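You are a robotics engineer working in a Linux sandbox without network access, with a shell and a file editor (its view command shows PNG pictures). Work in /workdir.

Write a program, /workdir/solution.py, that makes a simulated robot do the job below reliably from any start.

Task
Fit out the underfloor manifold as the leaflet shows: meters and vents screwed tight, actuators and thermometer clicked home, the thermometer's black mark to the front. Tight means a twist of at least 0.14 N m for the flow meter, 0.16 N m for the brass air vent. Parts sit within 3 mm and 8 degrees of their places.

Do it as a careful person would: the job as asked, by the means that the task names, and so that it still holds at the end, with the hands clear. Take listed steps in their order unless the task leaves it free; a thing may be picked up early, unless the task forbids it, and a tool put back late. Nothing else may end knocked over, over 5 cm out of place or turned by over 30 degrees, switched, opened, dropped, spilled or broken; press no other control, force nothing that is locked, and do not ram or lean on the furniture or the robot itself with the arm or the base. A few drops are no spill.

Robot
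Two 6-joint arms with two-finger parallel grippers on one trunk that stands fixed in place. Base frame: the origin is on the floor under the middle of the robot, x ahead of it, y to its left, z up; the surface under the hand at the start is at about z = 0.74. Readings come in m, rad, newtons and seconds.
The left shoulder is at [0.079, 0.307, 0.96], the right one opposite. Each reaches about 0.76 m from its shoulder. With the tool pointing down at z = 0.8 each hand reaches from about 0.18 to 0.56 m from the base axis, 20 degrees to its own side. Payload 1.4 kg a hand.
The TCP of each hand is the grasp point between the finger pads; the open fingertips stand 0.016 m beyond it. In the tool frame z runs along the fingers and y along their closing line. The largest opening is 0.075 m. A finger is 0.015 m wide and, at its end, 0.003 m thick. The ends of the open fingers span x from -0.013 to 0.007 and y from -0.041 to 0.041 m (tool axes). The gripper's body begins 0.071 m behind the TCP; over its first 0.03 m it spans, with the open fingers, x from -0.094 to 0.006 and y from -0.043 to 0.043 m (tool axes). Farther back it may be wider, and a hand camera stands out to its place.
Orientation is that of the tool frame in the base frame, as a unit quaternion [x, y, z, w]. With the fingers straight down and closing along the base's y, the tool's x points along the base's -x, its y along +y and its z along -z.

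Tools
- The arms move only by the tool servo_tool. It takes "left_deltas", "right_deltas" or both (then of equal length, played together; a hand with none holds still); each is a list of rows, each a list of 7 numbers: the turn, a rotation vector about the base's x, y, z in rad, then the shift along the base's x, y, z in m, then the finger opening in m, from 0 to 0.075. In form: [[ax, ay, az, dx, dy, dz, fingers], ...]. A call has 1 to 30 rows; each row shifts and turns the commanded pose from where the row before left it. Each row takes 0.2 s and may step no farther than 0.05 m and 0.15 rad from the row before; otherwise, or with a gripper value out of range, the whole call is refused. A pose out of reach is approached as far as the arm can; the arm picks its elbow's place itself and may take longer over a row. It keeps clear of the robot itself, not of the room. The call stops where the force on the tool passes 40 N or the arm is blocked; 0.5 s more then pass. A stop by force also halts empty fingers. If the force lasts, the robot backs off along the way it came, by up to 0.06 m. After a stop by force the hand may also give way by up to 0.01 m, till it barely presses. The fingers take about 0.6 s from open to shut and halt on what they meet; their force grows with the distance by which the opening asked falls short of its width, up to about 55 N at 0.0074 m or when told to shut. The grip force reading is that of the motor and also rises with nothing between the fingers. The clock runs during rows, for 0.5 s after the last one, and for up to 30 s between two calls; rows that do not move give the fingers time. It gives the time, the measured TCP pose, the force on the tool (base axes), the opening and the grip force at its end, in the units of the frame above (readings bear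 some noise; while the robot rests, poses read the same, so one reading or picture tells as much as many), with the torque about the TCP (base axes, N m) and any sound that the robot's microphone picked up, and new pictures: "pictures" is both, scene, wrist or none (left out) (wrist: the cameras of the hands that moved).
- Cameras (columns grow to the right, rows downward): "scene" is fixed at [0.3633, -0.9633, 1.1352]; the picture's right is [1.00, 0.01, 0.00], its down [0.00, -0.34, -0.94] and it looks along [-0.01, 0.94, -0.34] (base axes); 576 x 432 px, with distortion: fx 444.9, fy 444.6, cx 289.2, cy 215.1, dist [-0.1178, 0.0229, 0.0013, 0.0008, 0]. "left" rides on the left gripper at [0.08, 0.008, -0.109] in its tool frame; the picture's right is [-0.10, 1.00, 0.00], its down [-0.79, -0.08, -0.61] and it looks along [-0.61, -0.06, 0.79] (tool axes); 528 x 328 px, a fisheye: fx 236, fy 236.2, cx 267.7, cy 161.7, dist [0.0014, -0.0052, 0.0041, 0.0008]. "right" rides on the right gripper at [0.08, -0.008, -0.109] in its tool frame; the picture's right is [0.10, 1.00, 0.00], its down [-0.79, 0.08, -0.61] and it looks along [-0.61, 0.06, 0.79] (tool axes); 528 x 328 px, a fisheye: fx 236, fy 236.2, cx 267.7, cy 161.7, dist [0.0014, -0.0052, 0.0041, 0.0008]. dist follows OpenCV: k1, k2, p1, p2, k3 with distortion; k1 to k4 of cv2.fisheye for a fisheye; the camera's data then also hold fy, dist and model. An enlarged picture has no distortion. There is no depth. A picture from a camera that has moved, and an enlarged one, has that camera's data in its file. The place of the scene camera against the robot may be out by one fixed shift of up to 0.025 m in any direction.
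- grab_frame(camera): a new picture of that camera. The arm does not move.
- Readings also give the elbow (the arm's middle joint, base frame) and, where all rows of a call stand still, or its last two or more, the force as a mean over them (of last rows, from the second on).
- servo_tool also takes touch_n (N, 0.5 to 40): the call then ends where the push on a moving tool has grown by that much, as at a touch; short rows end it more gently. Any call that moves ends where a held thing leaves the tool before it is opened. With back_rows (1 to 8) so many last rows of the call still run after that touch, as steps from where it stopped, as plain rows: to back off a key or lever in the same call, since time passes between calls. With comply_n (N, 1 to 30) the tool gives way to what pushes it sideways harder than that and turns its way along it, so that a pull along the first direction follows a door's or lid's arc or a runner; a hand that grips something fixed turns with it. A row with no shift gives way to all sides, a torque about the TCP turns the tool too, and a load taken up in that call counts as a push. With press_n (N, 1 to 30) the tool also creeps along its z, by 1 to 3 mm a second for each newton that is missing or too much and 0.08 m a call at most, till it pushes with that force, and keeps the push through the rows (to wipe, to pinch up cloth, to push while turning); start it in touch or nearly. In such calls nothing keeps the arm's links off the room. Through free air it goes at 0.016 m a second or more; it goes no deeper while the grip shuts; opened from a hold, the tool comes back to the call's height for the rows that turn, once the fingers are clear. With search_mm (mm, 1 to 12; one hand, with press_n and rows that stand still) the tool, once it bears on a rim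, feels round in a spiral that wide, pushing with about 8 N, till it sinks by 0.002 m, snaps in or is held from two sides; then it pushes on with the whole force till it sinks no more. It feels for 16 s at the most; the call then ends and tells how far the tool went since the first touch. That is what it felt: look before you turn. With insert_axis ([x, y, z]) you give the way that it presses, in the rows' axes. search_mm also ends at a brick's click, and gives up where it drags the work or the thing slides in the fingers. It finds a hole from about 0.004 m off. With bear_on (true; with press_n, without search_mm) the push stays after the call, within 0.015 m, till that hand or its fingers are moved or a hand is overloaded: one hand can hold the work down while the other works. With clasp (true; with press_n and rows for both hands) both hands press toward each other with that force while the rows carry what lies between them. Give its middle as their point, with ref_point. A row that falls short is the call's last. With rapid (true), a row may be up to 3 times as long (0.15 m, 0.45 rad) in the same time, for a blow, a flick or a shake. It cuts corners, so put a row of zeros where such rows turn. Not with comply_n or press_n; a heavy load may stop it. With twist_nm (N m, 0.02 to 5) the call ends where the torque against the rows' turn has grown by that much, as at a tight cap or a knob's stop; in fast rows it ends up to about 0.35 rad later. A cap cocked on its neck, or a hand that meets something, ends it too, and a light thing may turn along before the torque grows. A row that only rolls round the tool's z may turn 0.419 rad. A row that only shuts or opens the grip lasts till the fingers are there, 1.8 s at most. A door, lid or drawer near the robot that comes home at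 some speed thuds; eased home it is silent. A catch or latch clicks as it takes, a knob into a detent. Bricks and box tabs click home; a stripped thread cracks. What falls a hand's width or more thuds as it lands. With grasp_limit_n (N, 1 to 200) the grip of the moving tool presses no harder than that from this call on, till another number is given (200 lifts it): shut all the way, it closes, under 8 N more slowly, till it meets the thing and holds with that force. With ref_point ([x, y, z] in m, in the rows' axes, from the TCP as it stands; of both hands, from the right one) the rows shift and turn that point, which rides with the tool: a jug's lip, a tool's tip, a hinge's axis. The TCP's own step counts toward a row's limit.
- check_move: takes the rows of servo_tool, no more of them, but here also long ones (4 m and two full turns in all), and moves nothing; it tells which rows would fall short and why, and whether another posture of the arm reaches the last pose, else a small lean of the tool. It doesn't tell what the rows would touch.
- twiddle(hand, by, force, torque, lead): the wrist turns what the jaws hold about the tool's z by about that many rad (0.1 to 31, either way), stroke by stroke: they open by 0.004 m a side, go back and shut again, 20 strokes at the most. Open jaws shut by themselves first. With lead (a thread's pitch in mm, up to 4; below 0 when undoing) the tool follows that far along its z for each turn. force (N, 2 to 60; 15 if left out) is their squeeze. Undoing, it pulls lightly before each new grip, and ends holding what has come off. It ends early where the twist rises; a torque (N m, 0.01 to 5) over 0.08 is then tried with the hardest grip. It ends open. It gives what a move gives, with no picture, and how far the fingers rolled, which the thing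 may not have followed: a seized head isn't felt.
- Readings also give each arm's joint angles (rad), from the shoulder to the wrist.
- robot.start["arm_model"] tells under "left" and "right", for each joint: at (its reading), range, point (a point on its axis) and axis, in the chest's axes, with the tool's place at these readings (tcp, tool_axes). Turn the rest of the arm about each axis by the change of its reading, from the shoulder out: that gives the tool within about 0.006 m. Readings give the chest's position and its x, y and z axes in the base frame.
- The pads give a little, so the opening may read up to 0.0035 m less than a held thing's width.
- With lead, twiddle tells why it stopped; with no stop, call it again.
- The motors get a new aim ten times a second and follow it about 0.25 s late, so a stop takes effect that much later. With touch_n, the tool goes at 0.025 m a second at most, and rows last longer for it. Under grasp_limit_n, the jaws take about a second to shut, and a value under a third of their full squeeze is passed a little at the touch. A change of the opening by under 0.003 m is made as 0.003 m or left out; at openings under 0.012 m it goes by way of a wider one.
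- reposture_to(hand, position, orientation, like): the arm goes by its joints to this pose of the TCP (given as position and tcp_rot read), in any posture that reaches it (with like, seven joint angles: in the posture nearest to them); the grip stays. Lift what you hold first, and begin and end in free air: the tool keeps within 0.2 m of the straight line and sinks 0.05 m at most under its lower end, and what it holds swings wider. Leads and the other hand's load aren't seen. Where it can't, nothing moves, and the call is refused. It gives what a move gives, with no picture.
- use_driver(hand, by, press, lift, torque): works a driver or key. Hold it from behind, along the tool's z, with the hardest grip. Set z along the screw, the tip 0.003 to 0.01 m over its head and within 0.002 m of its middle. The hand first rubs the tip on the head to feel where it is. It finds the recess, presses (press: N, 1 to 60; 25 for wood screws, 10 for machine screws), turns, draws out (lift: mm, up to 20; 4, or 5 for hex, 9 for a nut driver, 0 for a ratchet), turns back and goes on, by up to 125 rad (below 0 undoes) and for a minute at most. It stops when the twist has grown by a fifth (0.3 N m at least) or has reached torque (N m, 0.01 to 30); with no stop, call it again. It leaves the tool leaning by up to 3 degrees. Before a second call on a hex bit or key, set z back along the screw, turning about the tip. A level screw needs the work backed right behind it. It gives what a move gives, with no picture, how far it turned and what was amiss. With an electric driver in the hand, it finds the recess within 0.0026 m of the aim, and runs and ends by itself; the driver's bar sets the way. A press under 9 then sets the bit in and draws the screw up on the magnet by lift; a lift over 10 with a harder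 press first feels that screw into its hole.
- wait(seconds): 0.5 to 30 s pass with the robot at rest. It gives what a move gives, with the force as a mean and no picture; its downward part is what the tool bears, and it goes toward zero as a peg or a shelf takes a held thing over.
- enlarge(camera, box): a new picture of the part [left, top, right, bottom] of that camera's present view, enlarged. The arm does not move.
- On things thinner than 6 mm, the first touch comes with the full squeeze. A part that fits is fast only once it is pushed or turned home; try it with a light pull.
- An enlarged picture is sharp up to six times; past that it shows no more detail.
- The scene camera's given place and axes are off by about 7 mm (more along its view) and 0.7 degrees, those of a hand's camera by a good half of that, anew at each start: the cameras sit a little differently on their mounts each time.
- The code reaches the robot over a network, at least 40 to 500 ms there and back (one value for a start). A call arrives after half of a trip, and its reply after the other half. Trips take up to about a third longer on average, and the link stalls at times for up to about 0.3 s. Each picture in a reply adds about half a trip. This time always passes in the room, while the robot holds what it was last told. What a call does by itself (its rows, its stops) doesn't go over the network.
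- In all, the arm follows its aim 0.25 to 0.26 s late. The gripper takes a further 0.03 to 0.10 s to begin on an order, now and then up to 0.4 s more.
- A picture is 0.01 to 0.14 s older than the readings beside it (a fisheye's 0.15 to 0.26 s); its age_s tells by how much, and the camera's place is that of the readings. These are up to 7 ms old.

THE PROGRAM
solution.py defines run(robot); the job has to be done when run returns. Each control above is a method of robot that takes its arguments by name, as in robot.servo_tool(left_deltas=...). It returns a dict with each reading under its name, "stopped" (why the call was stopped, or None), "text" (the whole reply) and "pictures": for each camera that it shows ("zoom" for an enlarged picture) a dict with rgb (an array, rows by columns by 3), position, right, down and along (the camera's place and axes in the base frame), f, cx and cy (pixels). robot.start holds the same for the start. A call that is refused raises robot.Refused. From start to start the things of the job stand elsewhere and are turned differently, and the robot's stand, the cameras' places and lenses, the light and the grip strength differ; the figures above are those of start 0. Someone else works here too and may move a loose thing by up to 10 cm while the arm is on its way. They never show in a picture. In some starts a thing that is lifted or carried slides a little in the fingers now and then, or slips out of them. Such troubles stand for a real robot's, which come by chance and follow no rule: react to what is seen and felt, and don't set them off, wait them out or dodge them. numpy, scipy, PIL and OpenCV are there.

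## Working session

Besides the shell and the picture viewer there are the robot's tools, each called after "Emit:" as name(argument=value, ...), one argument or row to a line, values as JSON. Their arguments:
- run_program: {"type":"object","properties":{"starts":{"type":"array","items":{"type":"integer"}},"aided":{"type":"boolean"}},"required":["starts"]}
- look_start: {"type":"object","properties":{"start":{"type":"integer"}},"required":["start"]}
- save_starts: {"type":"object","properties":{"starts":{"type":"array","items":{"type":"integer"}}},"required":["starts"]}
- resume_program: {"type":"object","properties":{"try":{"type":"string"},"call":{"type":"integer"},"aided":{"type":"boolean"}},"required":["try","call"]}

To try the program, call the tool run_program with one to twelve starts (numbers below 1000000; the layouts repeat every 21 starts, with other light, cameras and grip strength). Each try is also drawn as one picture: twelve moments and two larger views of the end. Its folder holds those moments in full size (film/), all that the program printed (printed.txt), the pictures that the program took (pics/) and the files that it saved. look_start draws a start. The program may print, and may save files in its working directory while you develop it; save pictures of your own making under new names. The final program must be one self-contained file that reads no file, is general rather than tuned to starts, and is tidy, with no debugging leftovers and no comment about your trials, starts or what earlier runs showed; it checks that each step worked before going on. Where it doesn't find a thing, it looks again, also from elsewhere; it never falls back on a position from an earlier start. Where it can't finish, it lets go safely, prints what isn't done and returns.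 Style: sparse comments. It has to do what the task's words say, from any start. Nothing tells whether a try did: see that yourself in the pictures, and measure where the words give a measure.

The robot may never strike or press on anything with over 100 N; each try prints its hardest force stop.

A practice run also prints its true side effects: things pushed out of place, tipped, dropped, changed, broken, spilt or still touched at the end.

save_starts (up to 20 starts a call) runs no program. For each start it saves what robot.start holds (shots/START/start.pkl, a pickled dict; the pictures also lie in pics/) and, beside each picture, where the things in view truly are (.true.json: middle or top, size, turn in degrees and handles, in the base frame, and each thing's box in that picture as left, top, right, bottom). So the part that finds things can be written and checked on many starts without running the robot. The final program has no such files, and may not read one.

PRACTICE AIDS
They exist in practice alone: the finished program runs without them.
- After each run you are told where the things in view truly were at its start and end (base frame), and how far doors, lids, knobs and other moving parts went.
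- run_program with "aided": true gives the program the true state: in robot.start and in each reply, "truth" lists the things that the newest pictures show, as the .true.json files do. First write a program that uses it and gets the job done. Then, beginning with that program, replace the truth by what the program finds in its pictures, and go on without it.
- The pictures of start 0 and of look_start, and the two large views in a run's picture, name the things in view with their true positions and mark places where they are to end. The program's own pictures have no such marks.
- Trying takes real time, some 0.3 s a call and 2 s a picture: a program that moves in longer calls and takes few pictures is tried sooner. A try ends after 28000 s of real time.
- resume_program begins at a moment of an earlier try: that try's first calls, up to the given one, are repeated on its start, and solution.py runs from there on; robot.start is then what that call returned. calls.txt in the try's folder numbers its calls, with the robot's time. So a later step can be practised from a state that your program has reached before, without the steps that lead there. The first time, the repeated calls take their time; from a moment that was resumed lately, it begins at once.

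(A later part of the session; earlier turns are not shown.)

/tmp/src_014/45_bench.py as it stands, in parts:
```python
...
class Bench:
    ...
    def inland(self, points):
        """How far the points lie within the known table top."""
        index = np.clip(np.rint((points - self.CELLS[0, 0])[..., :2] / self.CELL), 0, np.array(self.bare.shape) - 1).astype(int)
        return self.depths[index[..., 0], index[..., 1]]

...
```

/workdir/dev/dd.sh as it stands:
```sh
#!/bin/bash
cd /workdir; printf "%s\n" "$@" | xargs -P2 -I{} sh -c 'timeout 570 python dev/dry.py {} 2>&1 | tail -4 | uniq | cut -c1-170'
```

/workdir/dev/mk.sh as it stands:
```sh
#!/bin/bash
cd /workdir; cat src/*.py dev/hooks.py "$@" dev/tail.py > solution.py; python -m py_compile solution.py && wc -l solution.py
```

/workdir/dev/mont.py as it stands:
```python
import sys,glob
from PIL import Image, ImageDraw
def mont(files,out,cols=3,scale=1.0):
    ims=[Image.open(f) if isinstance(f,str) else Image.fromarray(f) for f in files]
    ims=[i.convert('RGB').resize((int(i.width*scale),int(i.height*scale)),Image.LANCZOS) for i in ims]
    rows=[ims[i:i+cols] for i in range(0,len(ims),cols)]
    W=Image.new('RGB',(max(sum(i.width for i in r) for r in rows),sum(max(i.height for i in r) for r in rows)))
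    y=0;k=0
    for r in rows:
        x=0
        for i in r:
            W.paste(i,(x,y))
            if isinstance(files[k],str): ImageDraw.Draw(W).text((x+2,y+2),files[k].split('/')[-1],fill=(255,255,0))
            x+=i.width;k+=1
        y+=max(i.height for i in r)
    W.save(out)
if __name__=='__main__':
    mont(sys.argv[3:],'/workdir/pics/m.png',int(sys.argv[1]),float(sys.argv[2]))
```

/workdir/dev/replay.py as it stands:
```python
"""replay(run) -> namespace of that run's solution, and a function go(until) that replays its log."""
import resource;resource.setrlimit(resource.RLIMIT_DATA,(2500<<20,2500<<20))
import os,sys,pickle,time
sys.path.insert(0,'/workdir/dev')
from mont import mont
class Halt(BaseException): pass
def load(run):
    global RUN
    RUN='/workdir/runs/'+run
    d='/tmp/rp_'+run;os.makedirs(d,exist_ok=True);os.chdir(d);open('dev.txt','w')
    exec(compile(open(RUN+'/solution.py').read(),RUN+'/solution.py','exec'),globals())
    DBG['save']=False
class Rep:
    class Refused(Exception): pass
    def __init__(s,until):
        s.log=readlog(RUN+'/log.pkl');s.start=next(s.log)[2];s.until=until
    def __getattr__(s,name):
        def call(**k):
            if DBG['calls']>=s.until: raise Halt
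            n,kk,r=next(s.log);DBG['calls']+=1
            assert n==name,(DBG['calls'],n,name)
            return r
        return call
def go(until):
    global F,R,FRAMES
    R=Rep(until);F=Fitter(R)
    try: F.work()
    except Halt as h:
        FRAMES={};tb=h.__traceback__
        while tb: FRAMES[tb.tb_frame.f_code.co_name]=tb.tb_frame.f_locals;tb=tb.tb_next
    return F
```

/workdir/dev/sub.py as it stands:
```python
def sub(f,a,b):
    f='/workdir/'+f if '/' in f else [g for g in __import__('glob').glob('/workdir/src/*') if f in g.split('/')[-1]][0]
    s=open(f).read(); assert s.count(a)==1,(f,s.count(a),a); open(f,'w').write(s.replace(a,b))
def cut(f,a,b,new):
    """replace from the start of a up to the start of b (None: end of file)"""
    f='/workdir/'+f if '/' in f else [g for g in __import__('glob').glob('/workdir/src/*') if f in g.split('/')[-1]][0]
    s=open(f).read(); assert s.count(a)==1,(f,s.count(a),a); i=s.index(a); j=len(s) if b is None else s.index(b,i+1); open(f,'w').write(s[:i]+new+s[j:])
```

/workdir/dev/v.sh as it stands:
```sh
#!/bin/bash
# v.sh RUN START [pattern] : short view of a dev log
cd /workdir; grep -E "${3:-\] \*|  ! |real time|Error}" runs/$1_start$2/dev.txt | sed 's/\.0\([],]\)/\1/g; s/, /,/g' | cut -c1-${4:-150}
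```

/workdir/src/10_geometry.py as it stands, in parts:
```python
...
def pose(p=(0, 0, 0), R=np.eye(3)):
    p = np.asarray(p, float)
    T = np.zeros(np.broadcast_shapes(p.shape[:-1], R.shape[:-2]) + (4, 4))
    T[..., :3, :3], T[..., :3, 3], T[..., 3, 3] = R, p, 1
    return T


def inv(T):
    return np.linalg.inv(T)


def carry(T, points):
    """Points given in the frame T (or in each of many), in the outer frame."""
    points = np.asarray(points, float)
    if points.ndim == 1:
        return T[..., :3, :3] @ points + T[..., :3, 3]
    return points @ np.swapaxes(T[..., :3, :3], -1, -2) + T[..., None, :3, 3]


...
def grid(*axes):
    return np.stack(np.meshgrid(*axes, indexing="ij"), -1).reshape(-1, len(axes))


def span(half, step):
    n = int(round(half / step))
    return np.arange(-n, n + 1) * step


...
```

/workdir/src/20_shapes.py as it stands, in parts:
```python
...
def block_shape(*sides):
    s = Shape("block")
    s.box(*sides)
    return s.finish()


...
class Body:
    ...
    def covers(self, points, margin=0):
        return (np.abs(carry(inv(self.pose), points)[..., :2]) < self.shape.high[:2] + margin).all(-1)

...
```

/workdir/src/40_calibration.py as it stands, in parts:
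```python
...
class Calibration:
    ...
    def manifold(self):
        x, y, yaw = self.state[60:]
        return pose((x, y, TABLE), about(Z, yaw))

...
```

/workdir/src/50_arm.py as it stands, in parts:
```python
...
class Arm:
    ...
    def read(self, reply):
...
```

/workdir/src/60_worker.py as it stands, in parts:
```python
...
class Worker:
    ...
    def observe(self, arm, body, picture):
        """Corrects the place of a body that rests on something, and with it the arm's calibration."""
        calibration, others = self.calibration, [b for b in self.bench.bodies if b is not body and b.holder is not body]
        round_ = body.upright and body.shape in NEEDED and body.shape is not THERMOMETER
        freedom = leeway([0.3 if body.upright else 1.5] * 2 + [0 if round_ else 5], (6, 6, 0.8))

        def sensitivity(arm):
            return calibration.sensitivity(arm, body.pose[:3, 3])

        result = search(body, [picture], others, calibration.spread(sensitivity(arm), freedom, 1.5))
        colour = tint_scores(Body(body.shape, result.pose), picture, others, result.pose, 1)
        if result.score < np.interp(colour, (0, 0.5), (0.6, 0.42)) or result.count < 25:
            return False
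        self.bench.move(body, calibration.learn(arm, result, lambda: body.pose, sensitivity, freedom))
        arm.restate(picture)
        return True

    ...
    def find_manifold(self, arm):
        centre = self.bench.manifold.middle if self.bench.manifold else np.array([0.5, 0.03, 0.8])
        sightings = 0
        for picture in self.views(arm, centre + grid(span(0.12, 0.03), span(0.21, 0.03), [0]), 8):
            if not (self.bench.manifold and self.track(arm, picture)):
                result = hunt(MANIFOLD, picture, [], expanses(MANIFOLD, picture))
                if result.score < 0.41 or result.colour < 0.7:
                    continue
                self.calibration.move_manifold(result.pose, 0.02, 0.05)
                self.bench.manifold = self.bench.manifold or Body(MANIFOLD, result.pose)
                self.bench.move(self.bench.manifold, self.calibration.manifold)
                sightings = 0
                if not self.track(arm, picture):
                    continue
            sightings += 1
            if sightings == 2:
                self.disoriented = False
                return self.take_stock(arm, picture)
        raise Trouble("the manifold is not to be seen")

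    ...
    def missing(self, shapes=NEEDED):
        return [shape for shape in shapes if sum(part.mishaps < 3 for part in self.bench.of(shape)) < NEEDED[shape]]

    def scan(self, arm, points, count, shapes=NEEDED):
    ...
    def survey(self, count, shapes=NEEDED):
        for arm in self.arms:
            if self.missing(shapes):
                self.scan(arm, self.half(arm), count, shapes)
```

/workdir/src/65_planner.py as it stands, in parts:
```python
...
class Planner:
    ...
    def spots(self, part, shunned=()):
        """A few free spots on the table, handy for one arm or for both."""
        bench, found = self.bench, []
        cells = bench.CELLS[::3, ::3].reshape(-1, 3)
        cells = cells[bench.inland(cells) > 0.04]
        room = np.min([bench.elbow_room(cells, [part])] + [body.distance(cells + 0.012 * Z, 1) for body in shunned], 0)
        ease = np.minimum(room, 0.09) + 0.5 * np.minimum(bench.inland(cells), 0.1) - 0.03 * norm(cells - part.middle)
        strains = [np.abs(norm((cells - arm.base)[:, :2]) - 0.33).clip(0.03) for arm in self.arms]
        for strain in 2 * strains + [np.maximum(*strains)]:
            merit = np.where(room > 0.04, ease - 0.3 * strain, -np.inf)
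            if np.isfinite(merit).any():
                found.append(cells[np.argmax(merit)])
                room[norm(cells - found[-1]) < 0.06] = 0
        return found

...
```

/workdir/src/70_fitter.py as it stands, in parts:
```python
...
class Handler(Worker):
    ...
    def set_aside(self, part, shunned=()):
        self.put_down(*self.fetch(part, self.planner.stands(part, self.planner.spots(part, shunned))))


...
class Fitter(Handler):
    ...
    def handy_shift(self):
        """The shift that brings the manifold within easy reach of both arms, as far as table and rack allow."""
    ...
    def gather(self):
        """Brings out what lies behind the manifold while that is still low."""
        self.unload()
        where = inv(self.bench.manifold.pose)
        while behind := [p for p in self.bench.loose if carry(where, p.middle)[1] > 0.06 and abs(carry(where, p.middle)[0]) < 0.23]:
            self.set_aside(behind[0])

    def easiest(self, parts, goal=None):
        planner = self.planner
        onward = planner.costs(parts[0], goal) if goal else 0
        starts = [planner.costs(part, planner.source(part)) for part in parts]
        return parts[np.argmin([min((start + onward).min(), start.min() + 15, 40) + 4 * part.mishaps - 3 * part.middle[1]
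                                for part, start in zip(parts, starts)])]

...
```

View /workdir/pics/m.png

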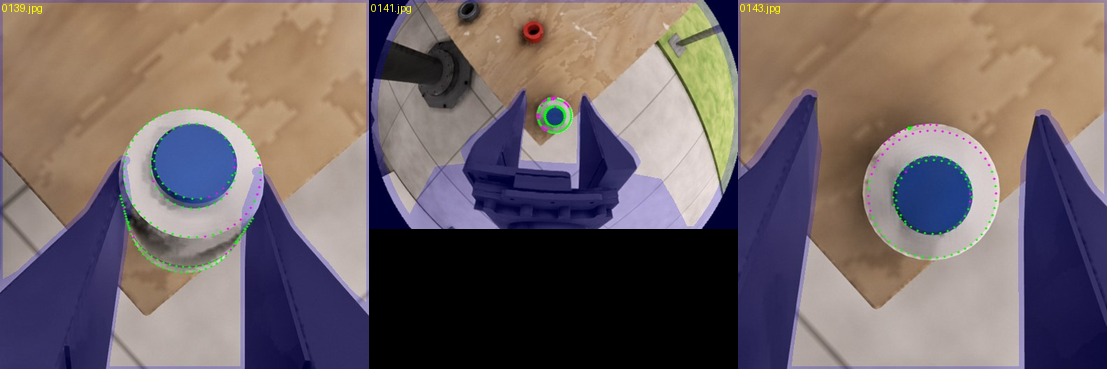

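```bash
cd /workdir && cat > /tmp/ed.py <<'EOF'
exec(open('/workdir/dev/sub.py').read())
sub('60_w','np.interp(colour, (0, 0.5), (0.6, 0.42))','np.interp(colour, (0, 0.5, 0.9), (0.6, 0.42, 0.34))')
sub('65_p','cells = cells[bench.inland(cells) > 0.04]','cells = cells[bench.inland(cells) > 0.055]')
cut('70_f','''        where = inv(self.bench.manifold.pose)
        while behind''','    def easiest','''        manifold = self.bench.manifold
        for arm in self.arms:
            if self.missing():
                self.scan(arm, carry(manifold.pose, grid(span(0.24, 0.03), np.arange(0.11, 0.36, 0.03), [0.01])), 3)
        self.survey(6)
        rear = Body(block_shape(-235, 235, -200, 200, 0, 1), manifold.pose @ pose((0, 0.26, 0)))
        while behind := [part for part in self.bench.loose if rear.covers(part.middle)]:
            self.set_aside(self.easiest(behind), [rear])

''')
EOF
python /tmp/ed.py; dev/mk.sh dev/trace.py; (dev/dd.sh 1 3 4 5 6 8 10 11 12 13 14 15 16 17 18 19 > /tmp/dd.txt 2>&1 &) ; sleep 575; cat /tmp/dd.txt
```

```text
2229 solution.py
3 done 19 sim 1798 calls 1230 cpu 88 {'put_down': 4, 'TROUBLE': 0, 'LIMIT': 0}
1 done 19 sim 1894 calls 1299 cpu 100 {'put_down': 7, 'TROUBLE': 0, 'LIMIT': 0}
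4 done 19 sim 1855 calls 1265 cpu 90 {'put_down': 5, 'TROUBLE': 0, 'LIMIT': 0}
5 done 19 sim 1899 calls 1297 cpu 102 {'put_down': 6, 'TROUBLE': 0, 'LIMIT': 0}
8 done 19 sim 1842 calls 1255 cpu 80 {'put_down': 5, 'TROUBLE': 0, 'LIMIT': 0}
6 done 19 sim 1843 calls 1282 cpu 122 {'put_down': 6, 'TROUBLE': 0, 'LIMIT': 0}
10 done 19 sim 1746 calls 1212 cpu 79 {'put_down': 2, 'TROUBLE': 0, 'LIMIT': 0}
11 done 19 sim 1837 calls 1254 cpu 99 {'put_down': 5, 'TROUBLE': 0, 'LIMIT': 0}
12 done 19 sim 1951 calls 1361 cpu 121 {'put_down': 9, 'TROUBLE': 0, 'LIMIT': 0}
13 done 19 sim 1856 calls 1258 cpu 95 {'put_down': 5, 'TROUBLE': 0, 'LIMIT': 0}
14 done 19 sim 1843 calls 1263 cpu 82 {'put_down': 4, 'TROUBLE': 0, 'LIMIT': 0}
```

```bash
cd /workdir && sleep 240; while pgrep -f dry.py >/dev/null && [ $((n+=1)) -lt 30 ]; do sleep 10; done; tail -n +12 /tmp/dd.txt; df -h /workdir | tail -1; du -sh runs
```

```text
15 done 19 sim 1805 calls 1244 cpu 81 {'put_down': 4, 'TROUBLE': 0, 'LIMIT': 0}
16 done 19 sim 1923 calls 1342 cpu 110 {'put_down': 8, 'TROUBLE': 0, 'LIMIT': 0}
17 done 19 sim 1921 calls 1327 cpu 101 {'put_down': 7, 'TROUBLE': 0, 'LIMIT': 0}
18 done 19 sim 1775 calls 1211 cpu 84 {'put_down': 4, 'TROUBLE': 0, 'LIMIT': 0}
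19 done 19 sim 1946 calls 1342 cpu 88 {'put_down': 8, 'TROUBLE': 0, 'LIMIT': 0}
/dev/vda        252G  5.1G   77G   7% /
3.5G	runs
```

Emit:
run_program(
  starts=[20,25,29,31,32,33,49,51],
)

```text
start 20: the program ran to its end; ended at 1998 s after 1453 calls; force stops 0; side effects: none; picture: runs/016_start20/film.png
truly, at the start (base frame, m): underfloor manifold middle [0.47, 0.093, 0.8], turned -87.0 degrees; red locking collar middle [0.331, 0.186, 0.749], turned -163.0 degrees; red locking collar middle [0.61, 0.027, 0.749], turned 32.0 degrees; red locking collar middle [0.326, -0.094, 0.749], turned 31.0 degrees; red locking collar middle [0.301, 0.125, 0.749], turned 4.0 degrees; grey adapter ring middle [0.253, 0.071, 0.747], turned 102.0 degrees; grey adapter ring middle [0.388, -0.388, 0.747], turned -136.0 degrees; grey adapter ring middle [0.252, -0.221, 0.747], turned 33.0 degrees; grey adapter ring middle [0.551, -0.206, 0.747], turned 102.0 degrees; flow meter middle [0.389, 0.471, 0.787], turned -67.0 degrees; flow meter middle [0.444, 0.495, 0.787], turned -67.0 degrees; flow meter middle [0.411, 0.421, 0.787], turned -67.0 degrees; flow meter middle [0.466, 0.444, 0.787], turned -67.0 degrees; brass air vent middle [0.438, 0.369, 0.784], turned -67.0 degrees; brass air vent middle [0.503, 0.397, 0.784], turned -67.0 degrees; dial thermometer middle [0.531, 0.495, 0.761], turned -67.0 degrees
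truly, at the end (base frame, m): underfloor manifold middle [0.434, 0.063, 0.8], turned -88.0 degrees; red locking collar middle [0.481, 0.092, 0.875], turned -87.0 degrees; red locking collar middle [0.479, 0.147, 0.875], turned 92.0 degrees; red locking collar middle [0.485, -0.018, 0.875], turned -26.0 degrees; red locking collar middle [0.484, 0.037, 0.875], turned 4.0 degrees; grey adapter ring middle [0.382, 0.143, 0.83], turned 135.0 degrees; grey adapter ring middle [0.389, -0.022, 0.83], turned -75.0 degrees; grey adapter ring middle [0.387, 0.033, 0.83], turned 6.0 degrees; grey adapter ring middle [0.385, 0.087, 0.83], turned 134.0 degrees; flow meter middle [0.481, 0.092, 0.875], turned -174.0 degrees; flow meter middle [0.479, 0.147, 0.875], turned -115.0 degrees; flow meter middle [0.486, -0.018, 0.875], turned -119.0 degrees; flow meter middle [0.484, 0.037, 0.875], turned -132.0 degrees; brass air vent middle [0.489, -0.081, 0.872], turned -150.0 degrees; brass air vent middle [0.393, -0.085, 0.847], turned -133.0 degrees; dial thermometer middle [0.477, 0.203, 0.859], turned -87.0 degrees
Setback: the locking collar has moved.
The manifold is fitted out.

start 25: the program ran to its end; ended at 1736 s after 1289 calls; force stops 0; side effects: none; picture: runs/016_start25/film.png
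truly, at the start (base frame, m): underfloor manifold middle [0.502, 0.047, 0.8], turned -107.0 degrees; red locking collar middle [0.296, -0.041, 0.749], turned 143.0 degrees; red locking collar middle [0.304, 0.227, 0.749], turned -140.0 degrees; red locking collar middle [0.297, 0.105, 0.749], turned -174.0 degrees; red locking collar middle [0.439, -0.31, 0.749], turned 94.0 degrees; grey adapter ring middle [0.293, -0.112, 0.747], turned 65.0 degrees; grey adapter ring middle [0.283, 0.024, 0.747], turned -63.0 degrees; grey adapter ring middle [0.306, -0.364, 0.747], turned -78.0 degrees; grey adapter ring middle [0.455, -0.413, 0.747], turned 12.0 degrees; flow meter middle [0.396, 0.471, 0.787], turned -87.0 degrees; flow meter middle [0.456, 0.474, 0.787], turned -87.0 degrees; flow meter middle [0.399, 0.416, 0.787], turned -87.0 degrees; flow meter middle [0.459, 0.419, 0.787], turned -87.0 degrees; brass air vent middle [0.407, 0.358, 0.784], turned -87.0 degrees; brass air vent middle [0.476, 0.362, 0.784], turned -87.0 degrees; dial thermometer middle [0.538, 0.443, 0.761], turned -87.0 degrees
truly, at the end (base frame, m): underfloor manifold middle [0.434, 0.049, 0.8], turned -109.0 degrees; red locking collar middle [0.402, -0.346, 0.753], turned 90.0 degrees; red locking collar middle [0.507, 0.111, 0.875], turned -123.0 degrees; red locking collar middle [0.488, 0.06, 0.875], turned -148.0 degrees; grey adapter ring middle [0.355, 0.284, 0.747], turned 110.0 degrees; grey adapter ring middle [0.342, -0.464, 0.747], turned -152.0 degrees; grey adapter ring middle [0.306, -0.364, 0.747], turned -78.0 degrees; grey adapter ring middle [0.457, -0.415, 0.747], turned 14.0 degrees; flow meter middle [0.489, 0.06, 0.875], turned -157.0 degrees; flow meter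 middle [0.506, 0.112, 0.875], turned -151.0 degrees; brass air vent middle [0.342, -0.074, 0.847], turned -138.0 degrees; white actuator middle [0.398, -0.241, 0.765], turned -77.0 degrees; white actuator middle [0.504, -0.231, 0.765], turned -112.0 degrees; white actuator middle [0.419, -0.502, 0.765], turned 120.0 degrees; white actuator middle [0.636, -0.307, 0.765], turned -61.0 degrees
Setback: the locking collar slipped out of the fingers.
Setback: the locking collar sits awkwardly in the fingers.
Setback: the locking collar sits awkwardly in the fingers.
Setback: the locking collar sits awkwardly in the fingers.
Setback: the locking collar sits awkwardly in the fingers.
Setback: the locking collar sits awkwardly in the fingers.
Setback: the locking collar sits awkwardly in the fingers.
Setback: the locking collar sits awkwardly in the fingers.
Setback: the locking collar sits awkwardly in the fingers.
Setback: the locking collar sits awkwardly in the fingers.
Not done: locking collar, thermometer, adapter ring, adapter ring, adapter ring, adapter ring, actuator, actuator, actuator, actuator.

start 29: the program ran to its end; ended at 3362 s after 2490 calls; force stops 0; side effects: none; picture: runs/016_start29/film.png
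truly, at the start (base frame, m): underfloor manifold middle [0.549, 0.058, 0.8], turned -96.0 degrees; red locking collar middle [0.309, -0.099, 0.749], turned -92.0 degrees; red locking collar middle [0.312, 0.075, 0.749], turned -153.0 degrees; red locking collar middle [0.382, -0.368, 0.749], turned 180.0 degrees; red locking collar middle [0.498, -0.2, 0.749], turned -162.0 degrees; grey adapter ring middle [0.358, -0.316, 0.747], turned -97.0 degrees; grey adapter ring middle [0.618, -0.38, 0.747], turned -57.0 degrees; grey adapter ring middle [0.667, -0.277, 0.747], turned 37.0 degrees; grey adapter ring middle [0.474, -0.354, 0.747], turned -24.0 degrees; flow meter middle [0.444, 0.443, 0.787], turned -81.0 degrees; flow meter middle [0.503, 0.452, 0.787], turned -81.0 degrees; flow meter middle [0.453, 0.389, 0.787], turned -81.0 degrees; flow meter middle [0.512, 0.398, 0.787], turned -81.0 degrees; brass air vent middle [0.467, 0.332, 0.784], turned -81.0 degrees; brass air vent middle [0.536, 0.343, 0.784], turned -81.0 degrees; dial thermometer middle [0.588, 0.43, 0.761], turned -81.0 degrees
truly, at the end (base frame, m): underfloor manifold middle [0.433, 0.039, 0.8], turned -98.0 degrees; red locking collar middle [0.477, 0.004, 0.875], turned -85.0 degrees; red locking collar middle [0.47, -0.05, 0.875], turned -150.0 degrees; red locking collar middle [0.493, 0.114, 0.875], turned -84.0 degrees; red locking collar middle [0.485, 0.06, 0.875], turned -109.0 degrees; grey adapter ring middle [0.373, -0.037, 0.83], turned -3.0 degrees; grey adapter ring middle [0.382, 0.017, 0.83], turned 87.0 degrees; flow meter middle [0.485, 0.059, 0.875], turned -148.0 degrees; flow meter middle [0.492, 0.113, 0.875], turned -113.0 degrees; flow meter middle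 [0.469, -0.05, 0.875], turned -134.0 degrees; flow meter middle [0.477, 0.005, 0.875], turned -141.0 degrees; brass air vent middle [0.46, -0.113, 0.872], turned -157.0 degrees; brass air vent middle [0.365, -0.099, 0.847], turned -143.0 degrees; white actuator middle [0.402, -0.211, 0.765], turned -177.0 degrees; white actuator middle [0.382, 0.018, 0.864], turned -130.0 degrees
Setback: the locking collar has moved.
Setback: the actuator slipped out of the fingers.
Setback: the actuator has moved.
Setback: no actuator is to be found.
Setback: no actuator is to be found.
Setback: no actuator is to be found.
Setback: the actuator is not where it was.
Setback: no actuator is to be found.
Setback: no actuator is to be found.
Setback: no actuator is to be found.
Setback: no actuator is to be found.
Setback: no actuator is to be found.
Not done: actuator.

start 31: the program ran to its end; ended at 2099 s after 1562 calls; force stops 0; side effects: none; picture: runs/016_start31/film.png
truly, at the start (base frame, m): underfloor manifold middle [0.484, -0.044, 0.8], turned -77.0 degrees; red locking collar middle [0.303, 0.16, 0.749], turned -121.0 degrees; red locking collar middle [0.298, 0.009, 0.749], turned 110.0 degrees; red locking collar middle [0.306, -0.246, 0.749], turned 115.0 degrees; red locking collar middle [0.358, -0.536, 0.749], turned 41.0 degrees; grey adapter ring middle [0.476, -0.434, 0.747], turned 51.0 degrees; grey adapter ring middle [0.54, -0.564, 0.747], turned 7.0 degrees; grey adapter ring middle [0.377, -0.407, 0.747], turned 152.0 degrees; grey adapter ring middle [0.305, -0.155, 0.747], turned -98.0 degrees; flow meter middle [0.403, 0.375, 0.787], turned -85.0 degrees; flow meter middle [0.462, 0.381, 0.787], turned -85.0 degrees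; flow meter middle [0.408, 0.321, 0.787], turned -85.0 degrees; flow meter middle [0.467, 0.326, 0.787], turned -85.0 degrees; brass air vent middle [0.418, 0.263, 0.784], turned -85.0 degrees; brass air vent middle [0.488, 0.27, 0.784], turned -85.0 degrees; dial thermometer middle [0.545, 0.354, 0.761], turned -85.0 degrees
truly, at the end (base frame, m): underfloor manifold middle [0.437, -0.014, 0.8], turned -78.0 degrees; red locking collar middle [0.478, 0.023, 0.875], turned -66.0 degrees; red locking collar middle [0.467, 0.077, 0.875], turned 139.0 degrees; red locking collar middle [0.49, -0.031, 0.875], turned 83.0 degrees; red locking collar middle [0.501, -0.085, 0.875], turned 111.0 degrees; grey adapter ring middle [0.395, -0.05, 0.83], turned 122.0 degrees; grey adapter ring middle [0.407, -0.104, 0.83], turned 62.0 degrees; grey adapter ring middle [0.384, 0.003, 0.83], turned -137.0 degrees; grey adapter ring middle [0.373, 0.058, 0.83], turned -70.0 degrees; flow meter middle [0.479, 0.023, 0.875], turned -124.0 degrees; flow meter middle [0.468, 0.077, 0.875], turned -120.0 degrees; flow meter middle [0.501, -0.085, 0.875], turned -137.0 degrees; flow meter middle [0.49, -0.031, 0.875], turned -135.0 degrees; brass air vent middle [0.514, -0.147, 0.872], turned -124.0 degrees; brass air vent middle [0.42, -0.166, 0.847], turned -125.0 degrees; dial thermometer middle [0.456, 0.131, 0.859], turned -78.0 degrees
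Setback: the thermometer does not sit right.
The manifold is fitted out.

start 32: the program ran to its end; ended at 2393 s after 1733 calls; force stops 0; side effects: none; picture: runs/016_start32/film.png
truly, at the start (base frame, m): underfloor manifold middle [0.549, 0.007, 0.8], turned -97.0 degrees; red locking collar middle [0.295, 0.024, 0.749], turned 129.0 degrees; red locking collar middle [0.292, 0.152, 0.749], turned -163.0 degrees; red locking collar middle [0.342, -0.051, 0.749], turned -63.0 degrees; red locking collar middle [0.347, 0.142, 0.749], turned -17.0 degrees; grey adapter ring middle [0.367, 0.012, 0.747], turned -45.0 degrees; grey adapter ring middle [0.389, -0.184, 0.747], turned 113.0 degrees; grey adapter ring middle [0.658, -0.445, 0.747], turned -158.0 degrees; grey adapter ring middle [0.309, -0.416, 0.747], turned 121.0 degrees; flow meter middle [0.41, 0.446, 0.787], turned -97.0 degrees; flow meter middle [0.469, 0.439, 0.787], turned -97.0 degrees; flow meter middle [0.403, 0.392, 0.787], turned -97.0 degrees; flow meter middle [0.463, 0.384, 0.787], turned -97.0 degrees; brass air vent middle [0.401, 0.333, 0.784], turned -97.0 degrees; brass air vent middle [0.47, 0.325, 0.784], turned -97.0 degrees; dial thermometer middle [0.544, 0.394, 0.761], turned -97.0 degrees
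truly, at the end (base frame, m): underfloor manifold middle [0.55, 0.007, 0.8], turned -97.0 degrees; red locking collar middle [0.588, -0.081, 0.875], turned 49.0 degrees; red locking collar middle [0.601, 0.027, 0.875], turned -112.0 degrees; red locking collar middle [0.595, -0.027, 0.875], turned -100.0 degrees; red locking collar middle [0.608, 0.083, 0.875], turned -9.0 degrees; grey adapter ring middle [0.313, -0.194, 0.747], turned -60.0 degrees; grey adapter ring middle [0.389, -0.184, 0.747], turned 113.0 degrees; grey adapter ring middle [0.658, -0.445, 0.747], turned -158.0 degrees; grey adapter ring middle [0.309, -0.416, 0.747], turned 121.0 degrees; flow meter middle [0.608, 0.083, 0.875], turned -150.0 degrees; flow meter middle [0.601, 0.028, 0.875], turned -122.0 degrees; flow meter middle [0.594, -0.027, 0.875], turned -128.0 degrees; flow meter middle [0.588, -0.081, 0.875], turned -142.0 degrees; brass air vent middle [0.485, -0.132, 0.847], turned -153.0 degrees; brass air vent middle [0.58, -0.144, 0.872], turned -124.0 degrees; dial thermometer middle [0.616, 0.137, 0.863], turned -97.0 degrees
Setback: the fingers did not close on the part as expected.
Setback: the thermometer has not clicked.
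Setback: the thermometer has not clicked.
Setback: the thermometer has not clicked.
Setback: the thermometer has not clicked.
Setback: the thermometer has not clicked.
Setback: the thermometer has not clicked.
Setback: the thermometer has not clicked.
Setback: the thermometer has not clicked.
Setback: the thermometer has not clicked.
Setback: the thermometer has not clicked.
Not done: thermometer, adapter ring, adapter ring, adapter ring, adapter ring, actuator, actuator, actuator, actuator.

start 33: the program ran to its end; ended at 3240 s after 2381 calls; force stops 0; side effects: none; picture: runs/016_start33/film.png
truly, at the start (base frame, m): underfloor manifold middle [0.537, 0.111, 0.8], turned -84.0 degrees; red locking collar middle [0.327, 0.255, 0.749], turned -33.0 degrees; red locking collar middle [0.346, 0.08, 0.749], turned 72.0 degrees; red locking collar middle [0.353, -0.271, 0.749], turned 92.0 degrees; red locking collar middle [0.281, 0.032, 0.749], turned -111.0 degrees; grey adapter ring middle [0.601, -0.268, 0.747], turned 153.0 degrees; grey adapter ring middle [0.461, -0.335, 0.747], turned -179.0 degrees; grey adapter ring middle [0.376, 0.191, 0.747], turned 91.0 degrees; grey adapter ring middle [0.349, -0.039, 0.747], turned 165.0 degrees; flow meter middle [0.411, 0.495, 0.787], turned -65.0 degrees; flow meter middle [0.465, 0.52, 0.787], turned -65.0 degrees; flow meter middle [0.434, 0.445, 0.787], turned -65.0 degrees; flow meter middle [0.489, 0.47, 0.787], turned -65.0 degrees; brass air vent middle [0.463, 0.394, 0.784], turned -65.0 degrees; brass air vent middle [0.527, 0.424, 0.784], turned -65.0 degrees; dial thermometer middle [0.553, 0.522, 0.761], turned -65.0 degrees
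truly, at the end (base frame, m): underfloor manifold middle [0.433, 0.064, 0.8], turned -83.0 degrees; red locking collar middle [0.47, 0.152, 0.875], turned -12.0 degrees; red locking collar middle [0.491, -0.012, 0.875], turned 49.0 degrees; red locking collar middle [0.483, 0.041, 0.875], turned 113.0 degrees; red locking collar middle [0.477, 0.096, 0.875], turned -74.0 degrees; grey adapter ring middle [0.381, 0.085, 0.83], turned -157.0 degrees; grey adapter ring middle [0.374, 0.14, 0.83], turned 77.0 degrees; grey adapter ring middle [0.396, -0.024, 0.83], turned -163.0 degrees; flow meter middle [0.477, 0.097, 0.875], turned -174.0 degrees; flow meter middle [0.47, 0.152, 0.875], turned -128.0 degrees; flow meter middle [0.49, -0.012, 0.875], turned -127.0 degrees; flow meter middle [0.483, 0.042, 0.875], turned -135.0 degrees; brass air vent middle [0.498, -0.075, 0.872], turned -129.0 degrees; brass air vent middle [0.403, -0.087, 0.847], turned -129.0 degrees; dial thermometer middle [0.463, 0.207, 0.859], turned -83.0 degrees; white actuator middle [0.394, -0.026, 0.864], turned -27.0 degrees
Setback: the fingers did not close on the part as expected.
Setback: there is no way to get at the adapter ring.
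Setback: there is no way to get at the adapter ring.
Setback: there is no way to get at the adapter ring.
Setback: the right arm was held up on its way.
Setback: the actuator slipped out of the fingers.
Setback: the right arm was held up on its way.
Setback: the actuator slipped out of the fingers.
Setback: the actuator does not go in.
Setback: the actuator does not go in.
Setback: the actuator has not stayed in its seat.
Setback: there is no way to get at the actuator.
Setback: there is no way to get at the actuator.
Setback: there is no way to get at the actuator.
Setback: the actuator is not where it was.
Setback: the actuator has moved.
Not done: actuator.

start 49: the program ran to its end; ended at 2142 s after 1604 calls; force stops 0; side effects: none; picture: runs/016_start49/film.png
truly, at the start (base frame, m): underfloor manifold middle [0.562, 0.028, 0.8], turned -90.0 degrees; red locking collar middle [0.384, 0.217, 0.749], turned 53.0 degrees; red locking collar middle [0.325, -0.166, 0.749], turned 3.0 degrees; red locking collar middle [0.339, 0.088, 0.749], turned -142.0 degrees; grey adapter ring middle [0.463, -0.401, 0.747], turned -27.0 degrees; grey adapter ring middle [0.552, -0.384, 0.747], turned 35.0 degrees; grey adapter ring middle [0.373, -0.065, 0.747], turned -131.0 degrees; grey adapter ring middle [0.443, -0.324, 0.747], turned 98.0 degrees; flow meter middle [0.433, 0.401, 0.787], turned -61.0 degrees; flow meter middle [0.485, 0.431, 0.787], turned -61.0 degrees; flow meter middle [0.46, 0.353, 0.787], turned -61.0 degrees; flow meter middle [0.512, 0.383, 0.787], turned -61.0 degrees; brass air vent middle [0.493, 0.305, 0.784], turned -61.0 degrees; brass air vent middle [0.554, 0.339, 0.784], turned -61.0 degrees; dial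 thermometer middle [0.572, 0.439, 0.761], turned -61.0 degrees; white actuator middle [0.546, -0.241, 0.765], turned -87.0 degrees
truly, at the end (base frame, m): underfloor manifold middle [0.441, 0.008, 0.8], turned -99.0 degrees; red locking collar middle [0.493, 0.028, 0.875], turned 72.0 degrees; red locking collar middle [0.502, 0.083, 0.875], turned -134.0 degrees; red locking collar middle [0.484, -0.027, 0.875], turned 35.0 degrees; red locking collar middle [0.475, -0.081, 0.875], turned -137.0 degrees; grey adapter ring middle [0.372, -0.526, 0.757], turned -135.0 degrees; grey adapter ring middle [0.389, -0.012, 0.83], turned 85.0 degrees; grey adapter ring middle [0.407, 0.097, 0.83], turned -110.0 degrees; grey adapter ring middle [0.399, 0.043, 0.83], turned -155.0 degrees; flow meter middle [0.493, 0.027, 0.875], turned -131.0 degrees; flow meter middle [0.502, 0.082, 0.875], turned -101.0 degrees; flow meter middle [0.475, -0.081, 0.875], turned -100.0 degrees; flow meter middle [0.484, -0.027, 0.875], turned -128.0 degrees; brass air vent middle [0.464, -0.144, 0.872], turned -131.0 degrees; brass air vent middle [0.37, -0.128, 0.847], turned -118.0 degrees; dial thermometer middle [0.511, 0.136, 0.859], turned -100.0 degrees
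Setback: the fingers did not close on the part as expected.
Setback: the right arm was held up on its way.
Setback: the adapter ring slipped out of the fingers.
Setback: the adapter ring sits awkwardly in the fingers.
Setback: the adapter ring sits awkwardly in the fingers.
Setback: the adapter ring sits awkwardly in the fingers.
Setback: the adapter ring sits awkwardly in the fingers.
Setback: the adapter ring sits awkwardly in the fingers.
Setback: the adapter ring sits awkwardly in the fingers.
Setback: the adapter ring sits awkwardly in the fingers.
Setback: the adapter ring sits awkwardly in the fingers.
Not done: adapter ring, actuator, actuator, actuator, actuator.

start 51: the program ran to its end; ended at 1345 s after 955 calls; force stops 0; side effects: none; picture: runs/016_start51/film.png
truly, at the start (base frame, m): underfloor manifold middle [0.61, 0.0, 0.8], turned -90.0 degrees; red locking collar middle [0.454, 0.098, 0.749], turned 74.0 degrees; red locking collar middle [0.749, -0.115, 0.749], turned 69.0 degrees; red locking collar middle [0.407, 0.289, 0.749], turned 87.0 degrees; red locking collar middle [0.395, -0.19, 0.749], turned -135.0 degrees; grey adapter ring middle [0.408, -0.059, 0.747], turned 29.0 degrees; grey adapter ring middle [0.496, -0.369, 0.747], turned -180.0 degrees; grey adapter ring middle [0.463, -0.161, 0.747], turned -24.0 degrees; grey adapter ring middle [0.424, -0.259, 0.747], turned 93.0 degrees; flow meter middle [0.49, 0.375, 0.787], turned -82.0 degrees; flow meter middle [0.55, 0.383, 0.787], turned -82.0 degrees; flow meter middle [0.498, 0.32, 0.787], turned -82.0 degrees; flow meter middle [0.557, 0.329, 0.787], turned -82.0 degrees; brass air vent middle [0.511, 0.264, 0.784], turned -82.0 degrees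; brass air vent middle [0.58, 0.273, 0.784], turned -82.0 degrees; dial thermometer middle [0.634, 0.36, 0.761], turned -82.0 degrees
truly, at the end (base frame, m): underfloor manifold middle [0.61, 0.0, 0.8], turned -90.0 degrees; red locking collar middle [0.445, 0.553, 0.749], turned 180.0 degrees; red locking collar middle [0.749, -0.115, 0.749], turned 69.0 degrees; red locking collar middle [0.407, 0.289, 0.749], turned 87.0 degrees; red locking collar middle [0.4, -0.419, 0.749], turned -166.0 degrees; grey adapter ring middle [0.415, 0.464, 0.747], turned 104.0 degrees; grey adapter ring middle [0.496, -0.369, 0.747], turned -180.0 degrees; grey adapter ring middle [0.446, -0.523, 0.747], turned -143.0 degrees; grey adapter ring middle [0.535, -0.463, 0.747], turned 107.0 degrees; flow meter middle [0.49, 0.375, 0.787], turned -82.0 degrees; flow meter middle [0.55, 0.383, 0.787], turned -82.0 degrees; flow meter middle [0.498, 0.32, 0.787], turned -82.0 degrees; flow meter middle [0.557, 0.329, 0.787], turned -82.0 degrees; brass air vent middle [0.511, 0.264, 0.784], turned -82.0 degrees; brass air vent middle [0.58, 0.273, 0.784], turned -82.0 degrees; dial thermometer middle [0.634, 0.36, 0.761], turned -82.0 degrees
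Setback: there is no way to get at the locking collar.
Setback: there is no way to get at the locking collar.
Setback: there is no way to get at the locking collar.
Setback: there is no way to get at the locking collar.
Setback: there is no way to get at the locking collar.
Setback: there is no way to get at the locking collar.
Setback: there is no way to get at the locking collar.
Setback: there is no way to get at the locking collar.
Setback: there is no way to get at the locking collar.
Setback: there is no way to get at the locking collar.
Not done: flow meter, flow meter, flow meter, flow meter, air vent, air vent, locking collar, locking collar, locking collar, locking collar, thermometer, adapter ring, adapter ring, adapter ring, adapter ring, actuator, actuator, actuator, actuator.
```

```bash
cd /workdir && dev/v.sh 016 51 "\] \*" 110 | head -17 | tail -8; dev/v.sh 016 32 "\] \*" 110 | head -8 | tail -7; cat > /tmp/a.py <<'EOF'
exec(open('/workdir/dev/replay.py').read())
ims=[]
for run,call in (('016_start51',int(sys.argv[1])),('016_start32',int(sys.argv[2]))):
    load(run);go(call);b=F.bench;print(F.handy_shift())
    im=np.zeros(b.bare.shape+(3,),np.uint8);im[...,1]=b.bare*120;im[...,2]=(b.depths>0)*200
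    for body in(b.manifold,b.rack): im[body.covers(b.CELLS),0]=255
    ims.append(cv2.resize(im[::-1,::-1],None,fx=2,fy=2,interpolation=0))
cv2.imwrite('/workdir/pics/m.png',np.hstack(ims))
EOF
timeout 500 python /tmp/a.py $(grep -m1 TROUBLE runs/016_start51/dev.txt | tr -dc '0-9') 140
```

```text
[209] * take actuator@[486,-257,766] r [482,-257,781] az -0 lean 15 room 116
[220] * put_down r [488,-299,782] az -0 lean 15 room 114 -> actuator@[490,-300,766]
[239] * take ring@[422,-260,748] r [420,-259,762] az -15 lean 8 room 110
[250] * put_down r [532,-464,763] az -0 lean 6 room 17 -> ring@[535,-465,747]
[272] * take actuator(L92 az118)@[571,-270,760] r [569,-265,767] az -62 lean 39 room 65
[282] * put_down r [430,-280,776] az 90 lean -33 room 80 -> actuator@[430,-285,771]
[304] * take actuator@[431,-269,767] r [427,-269,781] az 0 lean 16 room 99
[315] * put_down r [427,-284,781] az -0 lean 15 room 100 -> actuator@[430,-285,766]
[55] * take collar@[345,140,749] l [343,141,762] az -30 lean 7 room 102
[66] * put_down l [459,554,760] az 30 lean 6 room 41 -> collar@[460,555,749]
[86] * take collar@[295,21,748] r [294,19,761] az 60 lean 7 room 98
[96] * put_down r [307,-256,759] az 15 lean 8 room 63 -> collar@[310,-255,749]
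[116] * take ring@[367,10,747] r [365,9,762] az 45 lean 8 room 88
[127] * put_down r [308,-196,761] az 30 lean 7 room 75 -> ring@[310,-195,747]
[147] * take collar@[340,-53,749] r [339,-55,762] az 45 lean 7 room 104
Setback: there is no way to get at the locking collar.
[-0.18 -0.03  0.  ]
[-0.12  0.04  0.  ]
```

View /workdir/pics/m.png

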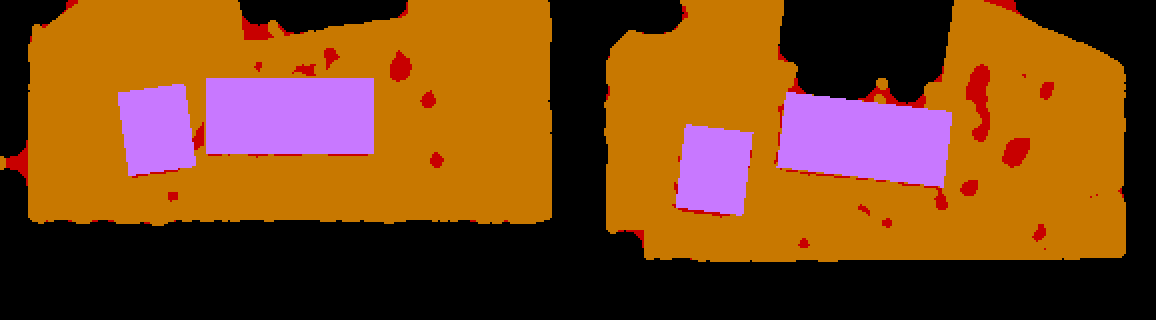

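```bash
cd /workdir && grep -B9 -m1 "TROUBLE" runs/016_start25/dev.txt | sed 's/, /,/g' | cut -c1-190; dev/v.sh 016 25 "\] \*|grip" 120 | sed -n '/slipped/,$p' | head -14; echo; dev/v.sh 016 49 "\] \*|  ! " 190 | grep -B2 -A1 "did not close"; dev/v.sh 016 49 "\] \*|  ! |grip" 200 | grep -B4 -A12 "held up"
```

```text
[988]       send 2 lag [1.1,1.8,0.1] [0.0,0.2,0.4] F [0.0,-0.1,0.5] T [0.04,0.02,0.04] gap 40.2/0N
[988]   feel left -0.4 lag [1.1,1.8,0.1] [0.0,0.2,0.4] F [0.0,-0.1,0.5] T [0.04,0.02,0.04] gap 40.2/0N
[989]       send 2 lag [2.7,0.6,-0.6] [0.0,-0.2,0.1] F [-0.46,0.27,0.75] T [0.02,0.02,0.03] gap 26.9/23N
[989]   grasp 26.3 lag [2.7,0.6,-0.6] [0.0,-0.2,0.1] F [-0.46,0.27,0.75] T [0.02,0.02,0.03] gap 26.9/23N
[990]       send 4 lag [4.4,0.7,-3.7] [-0.1,-0.5,0.1] F [0.7,0.0,-0.5] T [0.0,-0.01,0.03] gap 26.9/23N
[993]    fit#255 locking collar s=0.57 n=97 u=1 d=[0.7,-0.5,-0.2] [0.3,-0.3,-0.0]
[993]   grip True [3.7,-0.3,20.4] tilt [-14.8,-0.4]
[993] * insert locking collar r [450.0,-45.0,887.0] az 26 lean 15 room 43
[994]    ! servo_tool stopped=stopped in row 7 (right hand): the held thing left the tool; the commanded pose is now the measured one ['heard: thud']
[994] * TROUBLE the locking collar slipped out of the fingers
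[994] * TROUBLE the locking collar slipped out of the fingers
[1009] * take collar(L90 az175)@[411,-420,753] r [414,-421,762] az -5 lean -15 room 23
[1020]   grip True [-10,-0.2,3.5] tilt [55.1,-0]
[1020] * TROUBLE the locking collar sits awkwardly in the fingers
[1022] * put_down r [400,-345,759] az -0 lean -16 room 33 -> collar(L90 az-180)@[400,-345,753]
[1026]   grip True [-10.1,-0.2,3.6] tilt [55.1,-0]
[1042] * take collar(L90 az-180)@[402,-346,754] r [407,-346,763] az 0 lean -15 room 32
[1053]   grip True [-5.8,-0.2,7] tilt [55.2,-0.1]
[1053] * TROUBLE the locking collar sits awkwardly in the fingers
[1055] * put_down r [405,-345,761] az -0 lean -16 room 31 -> collar(L90 az-180)@[400,-345,753]
[1059]   grip True [-5.9,-0.2,7.2] tilt [55.2,-0.1]
[1074] * take collar(L90 az-180)@[399,-345,754] r [405,-345,762] az 0 lean -15 room 33
[1085]   grip True [-4.9,-0.2,6.7] tilt [55.3,-0]
[1085] * TROUBLE the locking collar sits awkwardly in the fingers

[115] * put_down r [383,-479,760] az -30 lean 7 room 99 -> collar@[385,-480,749]
[134] * take ring@[372,-67,748] r [370,-68,762] az 30 lean 8 room 96
[142] * TROUBLE the fingers did not close on the part as expected
[149] * stock - ring@[372,-67,748] + ring@[374,-126,747]
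[1336] * take ring@[461,-401,747] r [459,-400,762] az -15 lean 8 room 88
[1347]   grip True [0.5,-0.1,22.3] tilt [-6.4,-0]
[1347] * insert adapter ring r [376,-67,845] az 65 lean 6 room 63
[1348]    ! servo_tool stopped=stopped in row 7 (right hand): the held thing left the tool; the commanded pose is now the measured one ['heard: thud']
[1348] * TROUBLE the right arm was held up on its way
[1349] * TROUBLE the adapter ring slipped out of the fingers
[1362] * take ring(L90 az-142)@[480,-402,758] r [485,-398,767] az 38 lean -15 room 23
[1373]   grip True [-3.3,-0.1,5.2] tilt [55.3,0.1]
[1373] * TROUBLE the adapter ring sits awkwardly in the fingers
[1375] * put_down r [374,-529,763] az -45 lean -15 room 28 -> ring(L90 az135)@[370,-525,757]
[1379]   grip True [-3.4,-0.1,5.4] tilt [55.3,0.2]
[1392] * take ring(L90 az135)@[369,-526,758] r [374,-530,767] az -45 lean -15 room 27
[1403]   grip True [-2.7,-0.1,7.9] tilt [55.2,0.1]
[1403] * TROUBLE the adapter ring sits awkwardly in the fingers
[1405] * put_down r [375,-530,766] az -45 lean -15 room 26 -> ring(L90 az135)@[370,-525,757]
[1408]   grip True [-2.8,-0.1,8.1] tilt [55.2,0.1]
[1422] * take ring(L90 az135)@[369,-527,758] r [374,-532,767] az -45 lean -15 room 26
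```

```bash
cd /workdir && dev/v.sh 016 29 "\] \*|  ! " 170 | grep -B4 -A9 -m1 "slipped" | uniq; echo; dev/v.sh 016 33 "\] \*|  ! " 150 | grep -B3 -A40 -m1 "no way" | uniq | sed 's/servo_tool stopped=stopped in//;s/the commanded pose is now the measured one//' | grep -v DONE
```

```text
[1276] * DONE actuator [-82,-48] t=1790 cpu=231
[1281] * take actuator(L92 az-39)@[404,-236,760] r [403,-238,768] az -40 lean -17 room 86
[1292] * insert actuator r [383,66,865] az 52 lean 75 room 44
[1293]    ! servo_tool stopped=stopped in row 1 (right hand): the held thing left the tool; the commanded pose is now the measured one []
[1293] * TROUBLE the actuator slipped out of the fingers
[1318] * take actuator(L93 az-69)@[594,-287,759] r [591,-288,763] az 21 lean 30 room 74
[1329] * put_down r [369,-286,765] az 45 lean 15 room 82 -> actuator(L93 az-45)@[370,-285,761]
[1351] * take actuator(L93 az-45)@[362,-290,761] r [368,-296,769] az -45 lean -18 room 71
[1362] * insert actuator r [383,67,875] az 52 lean 74 room 50
[1377] * centred True
[1382] * press
[1398]    ! servo_tool stopped=None ['heard: snap']
[1403] * pressed twist 150.0
[1403] * DONE actuator [-28,-48] t=1949 cpu=274

[1218] * take ring@[460,-335,747] r [457,-335,762] az 0 lean 8 room 99
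[1229] * insert adapter ring r [386,29,844] az 52 lean 7 room 39
[1255] * TROUBLE there is no way to get at the adapter ring
[1257] * TROUBLE there is no way to get at the adapter ring
[1259] * TROUBLE there is no way to get at the adapter ring
[1268] * stock - ring@[849,-415,747] + ring@[339,-374,747]
[1271] * take ring@[339,-375,748] r [337,-375,762] az -15 lean 8 room 80
[1282] * insert adapter ring r [393,-28,845] az 82 lean 7 room 61
[1311] * take actuator@[612,-188,765] r [608,-189,779] az 15 lean 23 room 25
[1322] * insert actuator r [370,135,877] az 52 lean 22 room 25
[1335] * centred True
[1340] * press
[1356]    ! servo_tool stopped=None ['heard: snap']
[1361] * pressed twist 135.6
[1366] * take actuator@[441,-253,766] r [438,-254,781] az 15 lean 15 room 111
[1377] * insert actuator r [380,81,880] az 82 lean 15 room 25
[1392] * centred True
[1397] * press
[1413]    ! servo_tool stopped=None ['heard: snap']
[1418] * pressed twist 165.4
[1423] * take actuator@[324,-480,767] r [321,-478,782] az -30 lean 16 room 81
[1434] * insert actuator r [386,27,879] az 82 lean 15 room 58
[1435]    !  row 7 (right hand): the held thing left the tool;  ['heard: thud']
[1435] * TROUBLE the right arm was held up on its way
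[1436] * TROUBLE the actuator slipped out of the fingers
[1447] * take actuator(L93 az82)@[534,-212,760] r [532,-211,764] az -8 lean 15 room 67
[1458] * put_down r [414,-314,764] az -45 lean 15 room 104 -> actuator(L93 az45)@[415,-315,761]
[1477] * take actuator(L93 az45)@[417,-316,761] r [423,-310,770] az 45 lean -18 room 56
[1488] * insert actuator r [383,23,875] az 67 lean 75 room 51
[1505] * centred True
[1510] * press
[1527]    ! servo_tool stopped=None ['heard: snap']
[1532] * pressed twist 149.9
[1536] * take actuator(L91 az149)@[668,-462,760] r [664,-460,766] az -31 lean 39 room 24
[1548] * put_down r [400,-413,763] az -89 lean 40 room 64 -> actuator(L93 az90)@[400,-420,761]
[1567] * take actuator(L92 az90)@[408,-420,761] r [408,-410,769] az 90 lean -32 room 56
[1578] * insert actuator r [389,-33,876] az 67 lean 60 room 66
[1579]    !  row 15 (right hand): the held thing left the tool;  ['heard: thud'
[1579] * TROUBLE the right arm was held up on its way
```

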